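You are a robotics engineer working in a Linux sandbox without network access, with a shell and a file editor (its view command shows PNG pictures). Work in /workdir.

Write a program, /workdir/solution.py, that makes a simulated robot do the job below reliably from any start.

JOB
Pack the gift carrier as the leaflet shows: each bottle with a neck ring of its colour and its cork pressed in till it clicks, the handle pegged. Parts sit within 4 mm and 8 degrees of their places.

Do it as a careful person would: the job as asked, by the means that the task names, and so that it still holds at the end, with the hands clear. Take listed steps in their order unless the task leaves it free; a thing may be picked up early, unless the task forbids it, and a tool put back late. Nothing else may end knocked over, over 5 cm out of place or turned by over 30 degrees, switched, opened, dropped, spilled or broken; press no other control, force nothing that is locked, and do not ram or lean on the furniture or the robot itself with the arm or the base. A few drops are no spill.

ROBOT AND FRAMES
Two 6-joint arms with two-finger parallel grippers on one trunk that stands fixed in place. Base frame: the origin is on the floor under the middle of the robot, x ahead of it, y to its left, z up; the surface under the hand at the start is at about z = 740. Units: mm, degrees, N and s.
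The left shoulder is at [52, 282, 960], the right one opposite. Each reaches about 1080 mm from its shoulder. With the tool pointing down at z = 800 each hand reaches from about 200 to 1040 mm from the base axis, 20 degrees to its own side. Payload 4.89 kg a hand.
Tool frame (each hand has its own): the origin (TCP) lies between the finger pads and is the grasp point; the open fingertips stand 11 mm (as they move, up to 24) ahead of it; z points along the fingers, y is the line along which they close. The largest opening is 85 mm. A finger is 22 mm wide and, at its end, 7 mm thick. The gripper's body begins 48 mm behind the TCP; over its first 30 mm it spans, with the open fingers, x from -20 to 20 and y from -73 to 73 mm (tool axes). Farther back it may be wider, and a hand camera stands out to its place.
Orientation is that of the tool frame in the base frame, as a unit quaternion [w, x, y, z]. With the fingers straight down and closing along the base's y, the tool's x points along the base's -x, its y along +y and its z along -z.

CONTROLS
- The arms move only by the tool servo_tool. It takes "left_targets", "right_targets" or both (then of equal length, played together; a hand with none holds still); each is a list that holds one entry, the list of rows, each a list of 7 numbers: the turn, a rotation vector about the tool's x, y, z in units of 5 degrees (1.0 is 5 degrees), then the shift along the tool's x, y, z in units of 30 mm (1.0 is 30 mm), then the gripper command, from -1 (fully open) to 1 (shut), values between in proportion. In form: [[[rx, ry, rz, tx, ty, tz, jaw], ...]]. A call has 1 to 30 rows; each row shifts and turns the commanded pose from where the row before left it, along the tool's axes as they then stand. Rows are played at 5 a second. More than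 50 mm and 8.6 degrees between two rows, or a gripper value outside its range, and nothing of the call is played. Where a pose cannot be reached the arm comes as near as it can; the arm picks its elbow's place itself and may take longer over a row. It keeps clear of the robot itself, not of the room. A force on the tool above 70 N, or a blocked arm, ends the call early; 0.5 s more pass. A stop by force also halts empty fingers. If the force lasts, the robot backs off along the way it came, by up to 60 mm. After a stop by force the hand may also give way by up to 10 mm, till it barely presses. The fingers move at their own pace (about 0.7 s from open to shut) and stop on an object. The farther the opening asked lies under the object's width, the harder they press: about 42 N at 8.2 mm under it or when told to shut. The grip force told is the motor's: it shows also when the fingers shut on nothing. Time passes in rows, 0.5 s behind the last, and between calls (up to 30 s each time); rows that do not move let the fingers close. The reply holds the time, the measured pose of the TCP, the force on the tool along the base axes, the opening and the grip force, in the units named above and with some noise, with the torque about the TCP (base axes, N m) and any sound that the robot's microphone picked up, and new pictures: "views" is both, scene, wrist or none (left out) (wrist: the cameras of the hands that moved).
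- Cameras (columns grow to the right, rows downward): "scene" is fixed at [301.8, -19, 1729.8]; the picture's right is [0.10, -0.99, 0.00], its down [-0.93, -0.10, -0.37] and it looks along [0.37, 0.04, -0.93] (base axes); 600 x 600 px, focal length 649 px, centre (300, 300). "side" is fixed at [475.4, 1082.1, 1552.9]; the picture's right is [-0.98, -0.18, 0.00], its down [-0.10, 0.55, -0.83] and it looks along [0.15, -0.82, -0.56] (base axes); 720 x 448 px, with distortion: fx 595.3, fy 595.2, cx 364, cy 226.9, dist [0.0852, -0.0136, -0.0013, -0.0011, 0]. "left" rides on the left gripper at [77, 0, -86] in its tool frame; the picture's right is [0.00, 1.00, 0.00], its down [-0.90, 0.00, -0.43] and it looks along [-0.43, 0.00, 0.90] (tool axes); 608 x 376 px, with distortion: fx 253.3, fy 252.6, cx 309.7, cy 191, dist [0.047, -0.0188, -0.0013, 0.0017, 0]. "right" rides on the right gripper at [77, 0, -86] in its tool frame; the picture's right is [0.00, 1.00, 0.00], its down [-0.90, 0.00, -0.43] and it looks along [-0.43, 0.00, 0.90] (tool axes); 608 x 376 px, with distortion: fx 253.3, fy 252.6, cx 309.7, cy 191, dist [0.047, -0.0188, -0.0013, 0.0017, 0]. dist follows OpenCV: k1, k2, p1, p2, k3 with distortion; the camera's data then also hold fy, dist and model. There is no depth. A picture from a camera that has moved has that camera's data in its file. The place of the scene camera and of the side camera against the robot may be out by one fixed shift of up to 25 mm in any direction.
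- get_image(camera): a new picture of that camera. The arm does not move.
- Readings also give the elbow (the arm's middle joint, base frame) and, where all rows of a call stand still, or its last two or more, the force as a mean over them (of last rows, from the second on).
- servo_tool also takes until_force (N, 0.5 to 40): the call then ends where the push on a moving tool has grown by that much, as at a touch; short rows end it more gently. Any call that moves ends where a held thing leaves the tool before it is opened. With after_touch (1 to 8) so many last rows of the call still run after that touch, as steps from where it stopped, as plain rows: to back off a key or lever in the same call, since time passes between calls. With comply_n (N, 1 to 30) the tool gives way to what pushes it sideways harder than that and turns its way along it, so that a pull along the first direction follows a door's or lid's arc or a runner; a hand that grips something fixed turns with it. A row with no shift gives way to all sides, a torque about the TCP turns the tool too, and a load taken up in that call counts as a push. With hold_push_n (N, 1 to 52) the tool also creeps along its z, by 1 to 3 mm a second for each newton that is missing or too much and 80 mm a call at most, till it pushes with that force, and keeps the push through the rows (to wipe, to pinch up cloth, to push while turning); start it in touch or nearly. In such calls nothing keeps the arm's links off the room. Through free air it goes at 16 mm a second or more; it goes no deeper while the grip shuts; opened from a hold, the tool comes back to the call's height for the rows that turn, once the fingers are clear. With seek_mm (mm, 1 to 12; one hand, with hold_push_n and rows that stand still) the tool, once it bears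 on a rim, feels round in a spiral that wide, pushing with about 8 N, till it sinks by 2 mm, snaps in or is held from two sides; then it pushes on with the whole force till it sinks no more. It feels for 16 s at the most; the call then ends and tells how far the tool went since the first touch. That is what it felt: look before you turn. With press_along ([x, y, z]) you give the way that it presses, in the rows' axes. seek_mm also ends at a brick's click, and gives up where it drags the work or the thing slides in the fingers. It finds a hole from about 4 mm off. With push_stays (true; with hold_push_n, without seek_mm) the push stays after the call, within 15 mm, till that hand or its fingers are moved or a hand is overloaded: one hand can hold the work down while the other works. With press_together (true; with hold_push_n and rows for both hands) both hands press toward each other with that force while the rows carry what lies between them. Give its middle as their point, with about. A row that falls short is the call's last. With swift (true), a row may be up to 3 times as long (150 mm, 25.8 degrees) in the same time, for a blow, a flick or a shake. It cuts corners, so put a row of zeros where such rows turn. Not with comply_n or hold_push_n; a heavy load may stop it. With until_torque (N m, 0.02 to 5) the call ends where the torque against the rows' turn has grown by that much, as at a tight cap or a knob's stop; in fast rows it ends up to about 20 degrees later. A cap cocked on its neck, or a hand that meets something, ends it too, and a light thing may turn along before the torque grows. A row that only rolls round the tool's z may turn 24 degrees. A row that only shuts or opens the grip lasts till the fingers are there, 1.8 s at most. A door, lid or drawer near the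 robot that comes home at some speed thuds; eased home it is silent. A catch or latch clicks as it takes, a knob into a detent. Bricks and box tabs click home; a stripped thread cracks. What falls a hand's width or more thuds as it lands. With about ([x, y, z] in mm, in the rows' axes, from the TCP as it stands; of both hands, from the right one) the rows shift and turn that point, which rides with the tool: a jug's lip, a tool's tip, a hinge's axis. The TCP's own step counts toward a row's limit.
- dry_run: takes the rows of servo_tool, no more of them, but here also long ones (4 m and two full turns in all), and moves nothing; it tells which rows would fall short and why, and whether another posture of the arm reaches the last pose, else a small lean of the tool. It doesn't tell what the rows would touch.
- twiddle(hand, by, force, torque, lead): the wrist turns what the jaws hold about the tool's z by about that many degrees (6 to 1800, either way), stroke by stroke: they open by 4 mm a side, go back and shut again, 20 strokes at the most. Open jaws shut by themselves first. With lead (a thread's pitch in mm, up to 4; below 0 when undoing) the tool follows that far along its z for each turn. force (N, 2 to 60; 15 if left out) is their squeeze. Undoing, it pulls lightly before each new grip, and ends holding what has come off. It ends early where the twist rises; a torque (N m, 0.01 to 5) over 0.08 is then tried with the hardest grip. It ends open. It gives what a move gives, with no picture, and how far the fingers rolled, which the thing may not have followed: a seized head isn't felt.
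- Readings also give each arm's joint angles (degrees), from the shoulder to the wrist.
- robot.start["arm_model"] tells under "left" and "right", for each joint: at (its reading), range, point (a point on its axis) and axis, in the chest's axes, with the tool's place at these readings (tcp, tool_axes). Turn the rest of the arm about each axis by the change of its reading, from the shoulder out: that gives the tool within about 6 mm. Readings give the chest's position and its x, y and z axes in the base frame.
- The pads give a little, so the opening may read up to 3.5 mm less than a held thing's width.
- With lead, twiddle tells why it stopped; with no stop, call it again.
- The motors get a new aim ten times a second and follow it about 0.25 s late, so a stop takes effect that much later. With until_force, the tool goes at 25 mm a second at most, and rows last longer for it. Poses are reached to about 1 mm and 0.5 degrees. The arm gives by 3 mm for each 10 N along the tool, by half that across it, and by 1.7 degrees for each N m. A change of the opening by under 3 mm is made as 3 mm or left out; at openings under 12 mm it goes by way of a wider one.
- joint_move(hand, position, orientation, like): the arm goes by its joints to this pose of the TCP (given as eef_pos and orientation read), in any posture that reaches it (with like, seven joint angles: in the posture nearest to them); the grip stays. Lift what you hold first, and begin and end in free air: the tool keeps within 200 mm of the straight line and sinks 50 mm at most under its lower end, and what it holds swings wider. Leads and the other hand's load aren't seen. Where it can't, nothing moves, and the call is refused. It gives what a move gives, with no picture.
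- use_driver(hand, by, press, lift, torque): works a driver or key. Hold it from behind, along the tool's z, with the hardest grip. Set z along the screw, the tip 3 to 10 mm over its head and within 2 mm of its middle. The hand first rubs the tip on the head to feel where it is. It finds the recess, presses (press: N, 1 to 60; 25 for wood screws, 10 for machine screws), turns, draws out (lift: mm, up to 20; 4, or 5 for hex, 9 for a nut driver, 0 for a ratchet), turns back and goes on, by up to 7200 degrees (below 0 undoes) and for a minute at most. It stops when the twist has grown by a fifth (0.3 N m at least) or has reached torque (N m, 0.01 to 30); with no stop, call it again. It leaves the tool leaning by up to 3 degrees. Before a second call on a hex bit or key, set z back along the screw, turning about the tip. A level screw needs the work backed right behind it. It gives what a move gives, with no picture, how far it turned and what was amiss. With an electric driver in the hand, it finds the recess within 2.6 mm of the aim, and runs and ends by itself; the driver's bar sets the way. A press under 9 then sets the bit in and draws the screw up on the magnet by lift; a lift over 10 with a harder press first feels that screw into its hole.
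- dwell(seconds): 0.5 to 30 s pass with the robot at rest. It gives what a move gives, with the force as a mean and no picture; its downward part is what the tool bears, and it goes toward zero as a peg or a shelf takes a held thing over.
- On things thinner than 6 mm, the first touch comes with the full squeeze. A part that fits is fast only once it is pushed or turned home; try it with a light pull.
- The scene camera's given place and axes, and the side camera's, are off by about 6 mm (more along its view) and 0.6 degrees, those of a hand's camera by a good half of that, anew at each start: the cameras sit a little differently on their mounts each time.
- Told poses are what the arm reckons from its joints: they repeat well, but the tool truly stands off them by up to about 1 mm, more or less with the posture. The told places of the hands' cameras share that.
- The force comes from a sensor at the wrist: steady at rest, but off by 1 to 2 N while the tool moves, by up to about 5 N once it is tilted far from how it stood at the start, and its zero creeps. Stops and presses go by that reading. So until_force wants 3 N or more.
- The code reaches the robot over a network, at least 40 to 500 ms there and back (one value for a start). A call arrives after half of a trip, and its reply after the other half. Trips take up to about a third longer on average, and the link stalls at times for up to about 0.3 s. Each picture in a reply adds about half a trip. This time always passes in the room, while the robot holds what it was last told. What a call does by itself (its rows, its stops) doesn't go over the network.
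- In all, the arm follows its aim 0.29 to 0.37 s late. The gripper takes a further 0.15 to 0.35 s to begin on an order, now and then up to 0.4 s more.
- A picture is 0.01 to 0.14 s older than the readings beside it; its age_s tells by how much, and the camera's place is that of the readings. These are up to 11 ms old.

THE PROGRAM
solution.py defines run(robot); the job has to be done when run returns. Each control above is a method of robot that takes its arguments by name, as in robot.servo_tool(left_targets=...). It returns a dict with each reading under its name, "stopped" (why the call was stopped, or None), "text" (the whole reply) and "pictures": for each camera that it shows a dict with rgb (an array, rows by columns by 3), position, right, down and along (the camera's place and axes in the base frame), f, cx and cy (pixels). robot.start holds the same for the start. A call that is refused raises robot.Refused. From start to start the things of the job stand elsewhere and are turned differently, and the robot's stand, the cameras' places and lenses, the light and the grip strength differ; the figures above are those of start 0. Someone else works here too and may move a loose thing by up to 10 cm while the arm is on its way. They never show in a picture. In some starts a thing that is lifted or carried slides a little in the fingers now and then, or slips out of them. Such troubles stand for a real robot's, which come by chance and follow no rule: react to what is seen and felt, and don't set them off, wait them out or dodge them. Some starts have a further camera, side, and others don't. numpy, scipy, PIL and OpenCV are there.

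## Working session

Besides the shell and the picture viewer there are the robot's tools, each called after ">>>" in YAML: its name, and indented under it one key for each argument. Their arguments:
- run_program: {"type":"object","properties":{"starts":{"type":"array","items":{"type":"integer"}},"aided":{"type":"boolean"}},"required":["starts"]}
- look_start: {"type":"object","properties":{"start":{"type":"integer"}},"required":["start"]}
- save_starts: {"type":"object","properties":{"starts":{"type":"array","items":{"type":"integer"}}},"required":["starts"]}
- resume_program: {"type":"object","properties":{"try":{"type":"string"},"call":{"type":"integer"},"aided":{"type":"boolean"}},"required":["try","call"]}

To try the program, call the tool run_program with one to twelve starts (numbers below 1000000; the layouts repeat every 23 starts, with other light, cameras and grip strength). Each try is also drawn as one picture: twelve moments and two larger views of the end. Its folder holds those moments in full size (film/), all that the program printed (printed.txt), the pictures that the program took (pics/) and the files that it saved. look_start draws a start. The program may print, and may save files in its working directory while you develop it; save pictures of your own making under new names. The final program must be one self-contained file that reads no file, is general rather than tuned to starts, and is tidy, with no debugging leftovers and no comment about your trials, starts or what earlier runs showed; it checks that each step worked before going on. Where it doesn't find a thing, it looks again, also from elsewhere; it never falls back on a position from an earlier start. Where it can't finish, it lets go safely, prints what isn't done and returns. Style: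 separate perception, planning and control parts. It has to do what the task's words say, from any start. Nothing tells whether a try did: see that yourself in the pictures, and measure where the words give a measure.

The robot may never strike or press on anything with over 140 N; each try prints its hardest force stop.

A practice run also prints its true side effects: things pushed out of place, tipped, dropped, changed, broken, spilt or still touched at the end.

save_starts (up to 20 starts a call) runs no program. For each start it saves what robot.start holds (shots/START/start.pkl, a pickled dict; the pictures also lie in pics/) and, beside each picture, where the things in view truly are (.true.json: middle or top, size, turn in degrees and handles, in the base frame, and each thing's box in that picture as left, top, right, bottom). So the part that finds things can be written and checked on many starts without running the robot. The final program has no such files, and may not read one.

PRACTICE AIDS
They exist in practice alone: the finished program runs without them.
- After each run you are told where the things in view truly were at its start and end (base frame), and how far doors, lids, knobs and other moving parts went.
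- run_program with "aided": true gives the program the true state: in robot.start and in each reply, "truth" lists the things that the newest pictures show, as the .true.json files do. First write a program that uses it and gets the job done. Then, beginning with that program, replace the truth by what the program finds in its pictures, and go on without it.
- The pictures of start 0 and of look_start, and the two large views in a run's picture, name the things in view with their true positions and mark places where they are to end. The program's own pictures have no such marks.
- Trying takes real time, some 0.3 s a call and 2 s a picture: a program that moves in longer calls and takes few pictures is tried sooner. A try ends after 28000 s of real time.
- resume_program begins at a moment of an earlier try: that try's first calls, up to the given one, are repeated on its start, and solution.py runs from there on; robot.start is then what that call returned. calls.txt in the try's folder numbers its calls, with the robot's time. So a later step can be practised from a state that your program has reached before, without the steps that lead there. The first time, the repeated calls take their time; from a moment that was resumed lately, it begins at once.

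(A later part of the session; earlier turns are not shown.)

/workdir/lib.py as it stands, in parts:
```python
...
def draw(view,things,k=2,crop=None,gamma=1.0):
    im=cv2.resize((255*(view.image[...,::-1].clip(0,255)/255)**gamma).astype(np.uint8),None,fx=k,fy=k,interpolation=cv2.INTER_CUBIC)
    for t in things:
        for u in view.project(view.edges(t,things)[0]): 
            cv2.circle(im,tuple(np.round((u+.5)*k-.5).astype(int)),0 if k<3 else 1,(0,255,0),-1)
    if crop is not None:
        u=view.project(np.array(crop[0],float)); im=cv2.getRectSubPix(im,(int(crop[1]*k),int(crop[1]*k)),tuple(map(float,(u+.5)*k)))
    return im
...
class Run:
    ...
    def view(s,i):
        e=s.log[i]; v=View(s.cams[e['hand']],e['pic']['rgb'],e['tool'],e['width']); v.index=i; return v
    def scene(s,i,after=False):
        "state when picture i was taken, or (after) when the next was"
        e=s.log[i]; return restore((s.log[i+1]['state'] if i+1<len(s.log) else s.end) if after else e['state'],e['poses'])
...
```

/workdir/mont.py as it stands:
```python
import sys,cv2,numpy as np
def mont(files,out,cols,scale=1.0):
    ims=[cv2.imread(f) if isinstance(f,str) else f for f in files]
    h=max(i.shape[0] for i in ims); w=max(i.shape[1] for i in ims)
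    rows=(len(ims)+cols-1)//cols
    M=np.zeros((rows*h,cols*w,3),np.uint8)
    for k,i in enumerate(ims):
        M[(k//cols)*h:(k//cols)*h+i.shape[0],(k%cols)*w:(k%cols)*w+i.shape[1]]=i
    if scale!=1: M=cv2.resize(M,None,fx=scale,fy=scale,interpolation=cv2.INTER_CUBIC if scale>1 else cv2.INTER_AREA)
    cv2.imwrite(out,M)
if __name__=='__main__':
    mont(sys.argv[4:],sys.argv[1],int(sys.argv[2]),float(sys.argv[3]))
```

View /workdir/v/a.png

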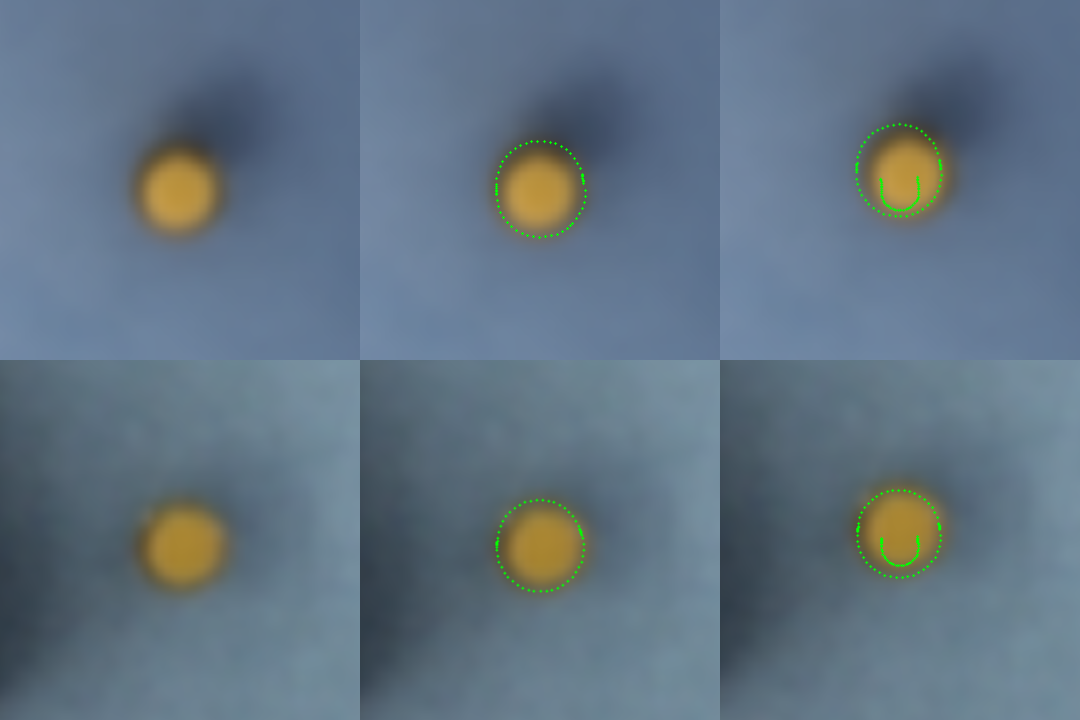

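```bash
cd /workdir && export OMP_NUM_THREADS=1 && ls runs/018_start46/pics | head -4; cat runs/018_start46/pics/$(ls runs/018_start46/pics | grep json | tail -1) | head -c 700; grep -E "aside" runs/018_start55/log.txt | head -6 | cut -c1-150; python3 - <<'E'
from lib import *
o=[]
r=Run('018_start57')
seat0=None
for i in (44,45):
    sc=r.scene(i); v=r.view(i); t=[t for t in sc.things if isinstance(t.holder,FakeHand)][0]
    if seat0 is None: seat0=t.seat
    t.seat=seat0
    o.append(draw(v,[],5,crop=(t.middle,130))); o.append(draw(v,[t],5,crop=(t.middle,130)))
mont(o,'v/a.png',2)
E
```

```text
000_left.json
000_left.png
000_right.json
000_right.png
{"position": [444.0, -84.1, 1126.2], "right": [-0.1737, 0.9848, 0.0036], "down": [0.8885, 0.1552, 0.4319], "along": [0.4247, 0.0782, -0.9019], "f": 253.3, "cx": 309.7, "cy": 191.0, "fy": 252.6, "dist": [0.047, -0.0188, -0.0013, 0.0017, 0], "model": "radial", "age_s": 0.08}    v16 aside  e0.69 [ 0.2 -1.5  0.1] e0.62 [ 0.6  0.1 -0.7] e0.62 [ 0.6  0.1 -0.7] ERR[ 0.3 -0.4  0.3] tilt 0/0.2
    v23 aside  e0.84 [-0.4  0.6 -0.5] e0.84 [-0.3  0.7 -0.6] e0.84 [-0.3  0.7 -0.6] ERR[-0.7 -0.2  0.6] tilt 180/0.3
    v45 aside SLID e0.27 [1.4 2.1 0.2] e0.38 [ 1.2 -8.   5.1] e0.40 [ 1.4 -8.1  5.1] ERR[ 1.2  0.5 10.1] tilt 1/0.8
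    v47 aside SLID e0.29 [1.2 0.5 0.4] e0.33 [-6.3  3.9  4.3] e0.37 [-5.   2.6  4.1] ERR[1.5 1.3 7.8] tilt 1/1.1
    v49 aside SLID e0.34 [1.9 0.5 0.4] e0.40 [-4.4  0.3  4.5] e0.43 [-4.1  0.   4.4] ERR[ 1.8  0.9 10.2] tilt 1/0.2
    v51 aside SLID e0.41 [-0.7 -0.6  0. ] e0.38 [-4.4  1.1  1.5] e0.39 [-4.1  0.8  1.5] ERR[1.9 0.7 9.1] tilt 1/0.6
```

View /workdir/v/a.png

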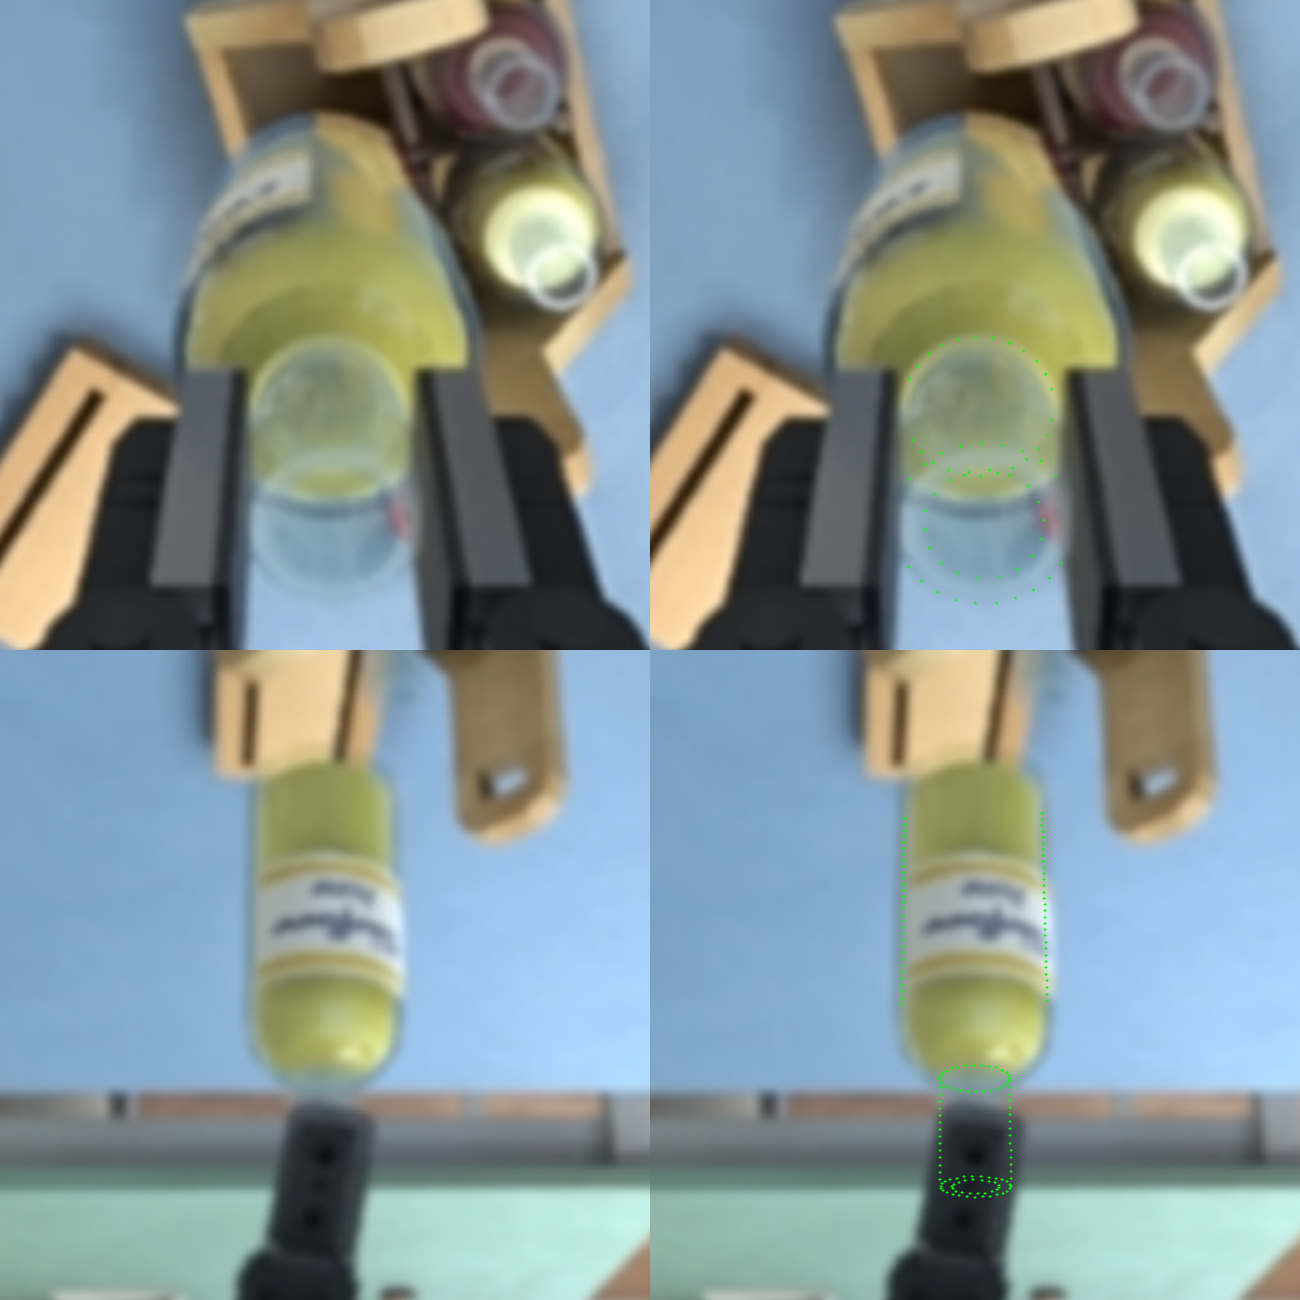

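```bash
cd /workdir && wc -l src/*.py && cat src/a_geometry.py src/b_parts.py
```

```text
   196 src/a_geometry.py
   236 src/b_parts.py
   581 src/c_perception.py
   536 src/d_planning.py
   116 src/e_control.py
   386 src/f_job.py
  2051 total
"""Packs the gift carrier: two dividers, four bottles with rings and corks, the handle and its pegs.

Parts of this file: geometry, part models, perception, planning, control, and the job itself.
Units are mm, degrees and N. A pose is a 4 x 4 matrix; unless said otherwise it is in the base frame.
"""
import itertools
import re
from dataclasses import dataclass
from functools import cached_property, lru_cache

import cv2
import numpy as np
from scipy import ndimage
from scipy.spatial import ConvexHull
from scipy.spatial.transform import Rotation, Slerp

# ======================================================================================
# Geometry
# ======================================================================================

UP = np.array([0.0, 0.0, 1.0])


def pose(position=(0, 0, 0), rotation=None):
    result = np.eye(4)
    result[:3, 3] = position
    if rotation is not None:
        result[:3, :3] = rotation
    return result


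def shift(x=0.0, y=0.0, z=0.0):
    return pose((x, y, z))


def turn(axis, degrees):
    i = "xyz".index(axis)
    j, k = (i + 1) % 3, (i + 2) % 3
    result = np.eye(4)
    result[j, j] = result[k, k] = np.cos(np.radians(degrees))
    result[k, j] = np.sin(np.radians(degrees))
    result[j, k] = -result[k, j]
    return result


def nudge(six):
    """The pose for a shift (three numbers) and a rotation vector in degrees (three more)."""
    return pose(six[:3], cv2.Rodrigues(np.radians(np.asarray(six[3:6], float)))[0])


def inverse(frame):
    return pose(-frame[:3, :3].T @ frame[:3, 3], frame[:3, :3].T)


def apply(frame, points):
    return np.asarray(points, float) @ frame[:3, :3].T + frame[:3, 3]


def moved(frame, offset):
    return pose(frame[:3, 3] + offset, frame[:3, :3])


def rotation_vector(frame):
    return Rotation.from_matrix(frame[:3, :3]).as_rotvec(degrees=True)


def between(a, b, share):
    """The pose that lies this share of the way from a to b."""
    step = inverse(a) @ b
    return a @ nudge(share * np.concatenate([step[:3, 3], rotation_vector(step)]))


def separation(a, b):
    """Distance and angle between two poses."""
    return np.linalg.norm(a[:3, 3] - b[:3, 3]), np.linalg.norm(rotation_vector(inverse(a) @ b))


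def heading(vector):
    return float(np.degrees(np.arctan2(vector[1], vector[0])))


def wrap(degrees):
    return (degrees + 180.0) % 360.0 - 180.0


def unit(vectors):
    vectors = np.asarray(vectors, float)
    return vectors / np.maximum(np.linalg.norm(vectors, axis=-1, keepdims=True), 1e-9)


def circle(radius, z=0.0, count=24):
    angles = np.linspace(0, 2 * np.pi, count, endpoint=False)
    return np.stack([radius * np.cos(angles), radius * np.sin(angles), np.full(count, z)], axis=1)


class Convex:
    """A convex body, given by its corners."""

    def __init__(self, corners):
        self.corners = np.asarray(corners, float)
        planes = np.unique(ConvexHull(self.corners).equations.round(5), axis=0)
        self.normals, self.offsets = planes[:, :3], planes[:, 3]
        self.middle = (self.corners.min(axis=0) + self.corners.max(axis=0)) / 2
        self.radius = np.linalg.norm(self.corners - self.middle, axis=1).max()

    def distance(self, points):
        """Never more than the true distance; below zero inside."""
        return (points @ self.normals.T + self.offsets).max(axis=-1)

    def hides(self, points, eye, margin=-0.35):
        """Which of the points lie behind the body, grown by the margin, as seen from the eye."""
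        at_points = points @ self.normals.T + self.offsets - margin
        rate = (self.normals @ eye + self.offsets - margin) - at_points
        crossing = -at_points / np.where(np.abs(rate) < 1e-9, 1e-9, rate)
        enter = np.where(rate <= -1e-9, crossing, 0.0).max(axis=1)
        leave = np.where(rate > -1e-9, crossing, 1.0).min(axis=1)
        return np.maximum(enter, 0.0) < np.minimum(leave, 1.0)


def box(xs, ys, zs):
    return Convex(list(itertools.product(xs, ys, zs)))


def lathe(profile, count=16):
    return Convex(np.vstack([circle(radius, z, count) for radius, z in profile]))


def samples_along(lines, spacing, end_gap=1.0):
    """Points and directions along polylines, leaving out their corners."""
    points, directions = [np.zeros((0, 3))], [np.zeros((0, 3))]
    for line in lines:
        line = np.asarray(line, float)
        for a, b in zip(line[:-1], line[1:]):
            span = np.linalg.norm(b - a) - 2 * end_gap
            count = max(1, int(round(span / spacing)))
            steps = end_gap + span * (np.arange(count) + 0.5) / count
            points.append(a + steps[:, None] * unit(b - a))
            directions.append(np.tile(unit(b - a), (count, 1)))
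    return np.vstack(points), np.vstack(directions)


def rounded(profile):
    """A profile of (radius, z) from corners (radius, z, rounding); the rounded corners are right angles."""
    corners, result = np.array(profile, float), []
    for index, (*corner, size) in enumerate(corners):
        back, on = (unit(corners[(index + step) % len(corners), :2] - corner) * size for step in (-1, 1))
        for angle in np.radians(np.linspace(0, 90, 5) if size else [0]):
            result.append(corner + back * (1 - np.sin(angle)) + on * (1 - np.cos(angle)))
    return result


def wall_surface(profile, spacing):
    """A wall round the z axis, in bands up its profile (radius, z): their lower rims, middles and outward normals."""
    corners = np.insert(np.array(profile, float), 1, 0, axis=1)
    joints = np.vstack([np.linspace(a, b, int(np.linalg.norm(b - a) / spacing) + 1, endpoint=False)
                        for a, b in zip(corners[:-1], corners[1:])] + [corners[-1:]])
    steps = np.diff(joints, axis=0)
    spins = Rotation.from_euler("z", np.arange(0, 360, 4)[:, None], degrees=True).as_matrix()
    return [np.einsum("sij,pj->psi", spins, vectors)
            for vectors in (joints[:-1], joints[:-1] + steps / 2, np.cross((0, 1, 0), unit(steps)))]


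class Shape:
    """A rigid thing: opaque convex bodies, solids (if more than those is in the way), and visible edges.

    lines are straight edges; rims (radius, z) and walls (profiles of radius, z) lie round the z axis.
    The walls of a thing of glass show only from the side.
    """

    def __init__(self, bodies, lines=(), rims=(), walls=(), solids=None, spacing=3.0, glass=False):
        self.bodies, self.solids, self.glass = bodies, solids or bodies, glass
        self.corners = np.vstack([body.corners for body in self.solids])
        self.middle = (self.corners.min(axis=0) + self.corners.max(axis=0)) / 2
        self.radius = np.linalg.norm(self.corners - self.middle, axis=1).max()
        self.walls = [wall_surface(profile, spacing) for profile in walls]
        self.points, self.directions = samples_along(lines, spacing)
        for radius, z in rims:
            points = circle(radius, z, max(12, int(2 * np.pi * radius / spacing)))
            self.points = np.vstack([self.points, points])
            self.directions = np.vstack([self.directions, unit(np.cross(UP, points))])

    def hides(self, points, eye, margin=-0.35):
        return np.any([body.hides(points, eye, margin) for body in self.bodies], axis=0)

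    def edges(self, eye):
        """The edge points, and their directions, that can be seen from the eye."""
        points, directions = [self.points], [self.directions]
        for rims, middles, normals in () if self.glass and unit(eye - self.middle)[2] > 0.75 else self.walls:
            facing = ((eye - middles) * normals).sum(axis=2) > 0
            flank, brow = facing != np.roll(facing, 1, axis=1), np.zeros_like(facing)
            brow[1:, ::2] = (facing[1:] != facing[:-1])[:, ::2]
            points += [middles[flank], rims[brow]]
            directions += [unit(np.cross(normals[flank], eye - middles[flank])), unit(np.cross(UP, rims[brow]))]
        points, directions = np.vstack(points), np.vstack(directions)
        seen = ~self.hides(points, eye)
        return points[seen], directions[seen]


# ======================================================================================
# Part models
# ======================================================================================

TABLE = 740.0
DOWN = pose(rotation=np.diag([-1.0, 1.0, -1.0]))
PAD_LENGTH, PAD_HALF_WIDTH, PAD_THICKNESS = 37.5, 11.0, 6.6
CARRIER_FLOOR, CELL, RACK_TOP, BOARD_TOP = 8.0, 25.25, 17.5, 21.0
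SIDES = (-1, 1)


@dataclass(eq=False)
class Hold:
    """Where fingers can take a thing: they close along its y axis onto the points (x, z) of contact, width apart."""
    width: float
    contact: np.ndarray
    steepest: int = 60


@dataclass(eq=False)
class Kind:
    """A kind of thing. Its origin is the middle of its underside, as it sits in the finished carrier.

    tilts are the angles about its y axis at which it can rest on the table.
    """
    name: str
    shape: Shape
    colours: tuple
    holds: tuple = ()
    tilts: tuple = (0,)
    is_round: bool = False

    @property
    def is_small(self):
        return self.shape.radius < 30

    @cached_property
    def rests(self):
        """Its pose at each of the tilts, on a level plane through the origin and with its middle over that."""
        frames = [turn("y", tilt) for tilt in self.tilts]
        return [shift(-frame[0, 2] * self.shape.middle[2], 0, -apply(frame, self.shape.corners)[:, 2].min()) @ frame
                for frame in frames]

    @cached_property
    def symmetries(self):
        return np.array([turn("z", yaw) for yaw in range(0, 360, 15 if self.is_round else 180)])

    def yaws(self, rest, step):
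        """The headings at which it looks different when it rests like this."""
        if self.is_round:
            return [0.0] if abs(rest[2, 2]) > 0.9 else np.arange(0.0, 360.0, step)
        return np.arange(-90.0, 90.0, step)


def rectangle(half_x, half_y, z):
    return [(i * half_x, j * half_y, z) for i, j in ((1, 1), (-1, 1), (-1, -1), (1, -1), (1, 1))]


def hole(x, y, z, radius):
    points = circle(radius, z, 10) + (x, y, 0)
    return np.vstack([points, points[:1]])


def grid(xs, zs):
    return np.array(list(itertools.product(xs, zs)), float)


def carrier_shape():
    """The handle runs along x, through the slots in the ears of the two gables."""
    half = [(55, 0), (55, 56), (18, 112), (18, 165), (15, 172), (8, 176)]
    outline = half + [(-y, z) for y, z in reversed(half)]
    bodies, lines = [box((-48, 48), (-48, 48), (0, CARRIER_FLOOR))], []
    for side in SIDES:
        faces = (48 * side, 58 * side)
        bodies += [Convex([(x, k * y, z) for x in faces for k in SIDES for y, z in part])
                   for part in (half[:3], half[3:])]
        bodies += [box(faces, (-18, 18), (110, 152.2)), box((-49, 49), (48 * side, 55 * side), (0, 49.7))]
        bodies += [box(faces, (8.5 * k, 18 * k), (150, 166)) for k in SIDES]
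        lines += [[(faces[0], y, z) for y, z in outline[1:-1]], [(faces[1], y, z) for y, z in outline]]
        lines += [[(x, y, z) for y, z in ((-8.5, 152.2), (8.5, 152.2), (8.5, 165), (-8.5, 165), (-8.5, 152.2))]
                  for x in faces]
        lines += [[(-48, y * side, 49.7), (48, y * side, 49.7)] for y in (48, 55)]
    return Shape(bodies, lines)


def divider_shape(slot_up):
    mouth, closed = (52, 0) if slot_up else (0, 52)
    outline = [(-2.8, 26), (-2.8, mouth), (-47.5, mouth), (-47.5, closed),
               (47.5, closed), (47.5, mouth), (2.8, mouth), (2.8, 26), (-2.8, 26)]
    bodies = [box((2.8 * side, 47.5 * side), (-2.5, 2.5), (0, 52)) for side in SIDES]
    lines = [[(x, 2.5 * side, z) for x, z in outline] for side in SIDES]
    lines += [[(x, -2.5, z), (x, 2.5, z)] for x, z in outline[1:7]]
    return Shape(bodies + [box((-4, 4), (-2.5, 2.5), (26, closed))], lines, spacing=2.0)


def bar_shape():
    corners = [(x * i, y * j, 6 + z * k) for x, y, z in ((73, 8, 6), (81, 6.5, 4.5))
               for i in SIDES for j in SIDES for k in SIDES]
    lines = [[(-73, 8 * j, 6 + 6 * k), (73, 8 * j, 6 + 6 * k)] for j in SIDES for k in SIDES]
    lines += [[(81 * i, 6.5 * j, 6 + 4.5 * k) for j, k in ((1, 1), (-1, 1), (-1, -1), (1, -1), (1, 1))]
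              for i in SIDES]
    return Shape([Convex(corners)], lines + [hole(66 * i, 0, 12, 3.5) for i in SIDES], spacing=2.0)


def ring_shape():
    profile = rounded([(13, 0, 0), (16, 0, 2), (16, 12, 2), (10.3, 12, 1), (10.3, 0, 1), (13, 0, 0)])
    rims = [circle(radius, z, 16) for radius, z in profile[1:-1:2]]
    bodies = [Convex([rim[j] for rim in rims for j in (i - 1, i)]) for i in range(16)]
    return Shape(bodies, walls=[profile], spacing=2.0)


def stopper_shape(shank, tip, neck, head, top, edge):
    """A head of that radius between the heights neck and top, on a shank that tapers to its tip."""
    stem = [(tip - 0.5, 0), (tip, 0), (shank, 4), (shank, neck)]
    cap = rounded([(head - 2.5, neck, 0), (head, neck, edge), (head, top, edge), (head - 2.5, top, 0)])
    return Shape([lathe(stem + [(shank, neck + 1)]), lathe(cap[::2])], walls=[stem, cap], spacing=1.5)


def bottle_shape():
    """The drink inside and the rim of the mouth show; the rest of the glass hardly does."""
    drink = [(19.4, 5), (19.4, 68), (19.1, 73), (18.2, 77.5), (16.5, 81.5), (14, 85)]
    glass = [lathe([(21, 0), (21, 76), (16.5, 86), (9, 91)]), lathe([(9, 89), (9, 120)])]
    return Shape([lathe(drink)], rims=[(9.2, 90.4), (8.9, 120), (6, 120)], solids=glass, spacing=2.0, glass=True,
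                 walls=[[(19.4, 10), (19.4, 70)], [(9, 92), (9, 119)]])


def slab_shape(half_x, half_y, top, marks=()):
    lines = [rectangle(half_x, half_y, z) for z in (0, top)]
    return Shape([box((-half_x, half_x), (-half_y, half_y), (0, top))], lines + list(marks))


def leaflet_shape():
    """A sheet that leans back along x, on a prop."""
    face = [(152, -211, 263), (0, -211, 3), (0, 211, 3), (152, 211, 263)]
    return Shape([Convex(face + [(150, 211 * side, 0) for side in SIDES])], [face], spacing=8.0)


CORK_HOLES = [(x, -22.25) for x in (-75, -25, 25, 75)]
PEG_HOLES = [(x, 25.5) for x in (-25, 25)]
BOARD_MARKS = [hole(x, y, BOARD_TOP, 6.5) for x, y in CORK_HOLES] + [hole(x, y, BOARD_TOP, 3.7) for x, y in PEG_HOLES]
DIVIDER_HOLDS = (Hold(5, grid([x for x in range(-47, 48) if abs(x) > 2], np.arange(0.5, 52))),)


def axis_points(low, high):
    return grid([0], np.arange(low + 0.5, high))


LEAFLET = Kind("leaflet", leaflet_shape(), ("paper",))
CARRIER = Kind("carrier", carrier_shape(), ("light wood",))
BOARD = Kind("board", slab_shape(97.5, 44, BOARD_TOP, BOARD_MARKS), ("light wood",))
RACK = Kind("rack", slab_shape(58, 38, RACK_TOP), ("wood",))
LOWER_DIVIDER = Kind("slot-up divider", divider_shape(True), ("dark wood",), DIVIDER_HOLDS)
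UPPER_DIVIDER = Kind("slot-down divider", divider_shape(False), ("dark wood",), DIVIDER_HOLDS)
BOTTLE = Kind("bottle", bottle_shape(), ("red", "yellow"), (Hold(18, axis_points(94, 120)), Hold(42, axis_points(30, 62))),
              (0, 90), is_round=True)
RING = Kind("ring", ring_shape(), ("red", "yellow"), (Hold(32, axis_points(0, 12)),), is_round=True)
CORK = Kind("cork", stopper_shape(5.8, 4.5, 14, 12, 26, 2.1), ("dark wood",), (Hold(24, axis_points(14, 26), 150),),
            (0, 64, 90, 180), is_round=True)
BAR = Kind("handle bar", bar_shape(), ("dark wood",), (Hold(16, grid(np.arange(-72.5, 73), np.arange(0.5, 12))),))
PEG = Kind("peg", stopper_shape(3, 1.6, 15, 7, 27.3, 2.0), ("brass",), (Hold(14, axis_points(15, 27), 150),),
           (0, 72, 90, 180), is_round=True)
RACK_SEATS = [shift(0, 22 * side, 6) for side in SIDES]


def finger_tip(width):
    """How far the fingertips stand ahead of the TCP at this opening."""
    return np.sqrt(57.5 ** 2 - (width / 2 - 5.7) ** 2) - 33.0


@lru_cache(maxsize=None)
def gripper_shape(width):
    """The fingers with their links and the palm, in the tool frame; the lines are the edges of the pads."""
    tip, inner, outer = finger_tip(width), width / 2, width / 2 + PAD_THICKNESS
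    heel, front = tip - PAD_LENGTH, PAD_HALF_WIDTH
    elbow = np.array([62 + 0.15 * width, -61 - 0.27 * width])
    plates = [(front, [(inner, tip), (outer, tip), (inner, heel), (outer, heel)]),
              (9, [(outer, tip - 5), (inner + 12.5, tip - 7), (inner + 12.5, heel - 4), (outer, heel - 4)]),
              (19.5, [(inner, heel), (inner + 13, heel), (4, -75), (22, -85)]),
              (14, [(inner + 12, heel), (inner + 30, heel - 4), elbow, elbow - (2, 10), (40, -95), (25, -70)])]
    bodies = [Convex([(k * x, side * y, z) for k in SIDES for y, z in outline])
              for x, outline in plates for side in SIDES]
    bodies.append(Convex([(k * 20, side * y, z) for k in SIDES for side in SIDES
                          for y, z in ((18, -48), (42, -80), (42, -104))]))
    lines = [[(front, inner + 1.5, tip - 3), (front, inner + 1.5, heel + 1.5)],
             [(front, outer, tip - 1), (front, outer, heel + 1.5)],
             [(front, inner + 1.5, heel), (front, outer, heel)],
             [(8, inner, tip + 0.1), (-8, inner, tip + 0.1)],
             [(-front, inner + 0.1, tip - 4), (-front, inner + 0.1, heel + 1.5)]]
    return Shape(bodies, [np.array(line) * (1, side, 1) for line in lines for side in SIDES], spacing=1.0)


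HAND_FITTINGS = [box((-57, -30), (-17, 17), (-121, -83)), box((63, 102), (-15, 15), (-118, -83)),
                 Convex([(x, 14 * side, z) for side in SIDES for x, z in ((36, -118), (36, -132), (72, -100), (78, -115))]),
                 lathe([(38, -102), (38, -150)]), lathe([(48, -150), (48, -200)])]


@dataclass(eq=False)
class Thing:
    """A thing in the scene. Its seat is its pose on its holder (a thing or a hand), else in the base frame.

    width is its width between the fingers that took it last; tries counts the attempts to leave it since.
    """
    kind: Kind
    colour: str
    seat: np.ndarray = None
    holder: object = None
    last_pose: np.ndarray = None
    width: float = 0.0
    tries: int = 0
    is_home: bool = False

    @property
    def is_found(self):
        return self.seat is not None and (not isinstance(self.holder, Thing) or self.holder.is_found)

    @property
    def pose(self):
        return self.seat if self.holder is None else self.holder.pose @ self.seat

    @property
    def middle(self):
        return apply(self.pose, self.kind.shape.middle)

    def put(self, frame, holder=None):
        self.holder = holder
        self.seat = frame if holder is None else inverse(holder.pose) @ frame

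    def turn_as_before(self):
        """Of the poses in which it looks alike, takes the one that is nearest to its last."""
        if self.last_pose is not None and self.kind is not BOARD and not self.kind.is_round:
            self.put(min(self.pose @ self.kind.symmetries, key=lambda frame: separation(self.last_pose, frame)[1]))

    def __str__(self):
        return f"{self.colour} {self.kind.name}" if len(self.kind.colours) > 1 else self.kind.name
```

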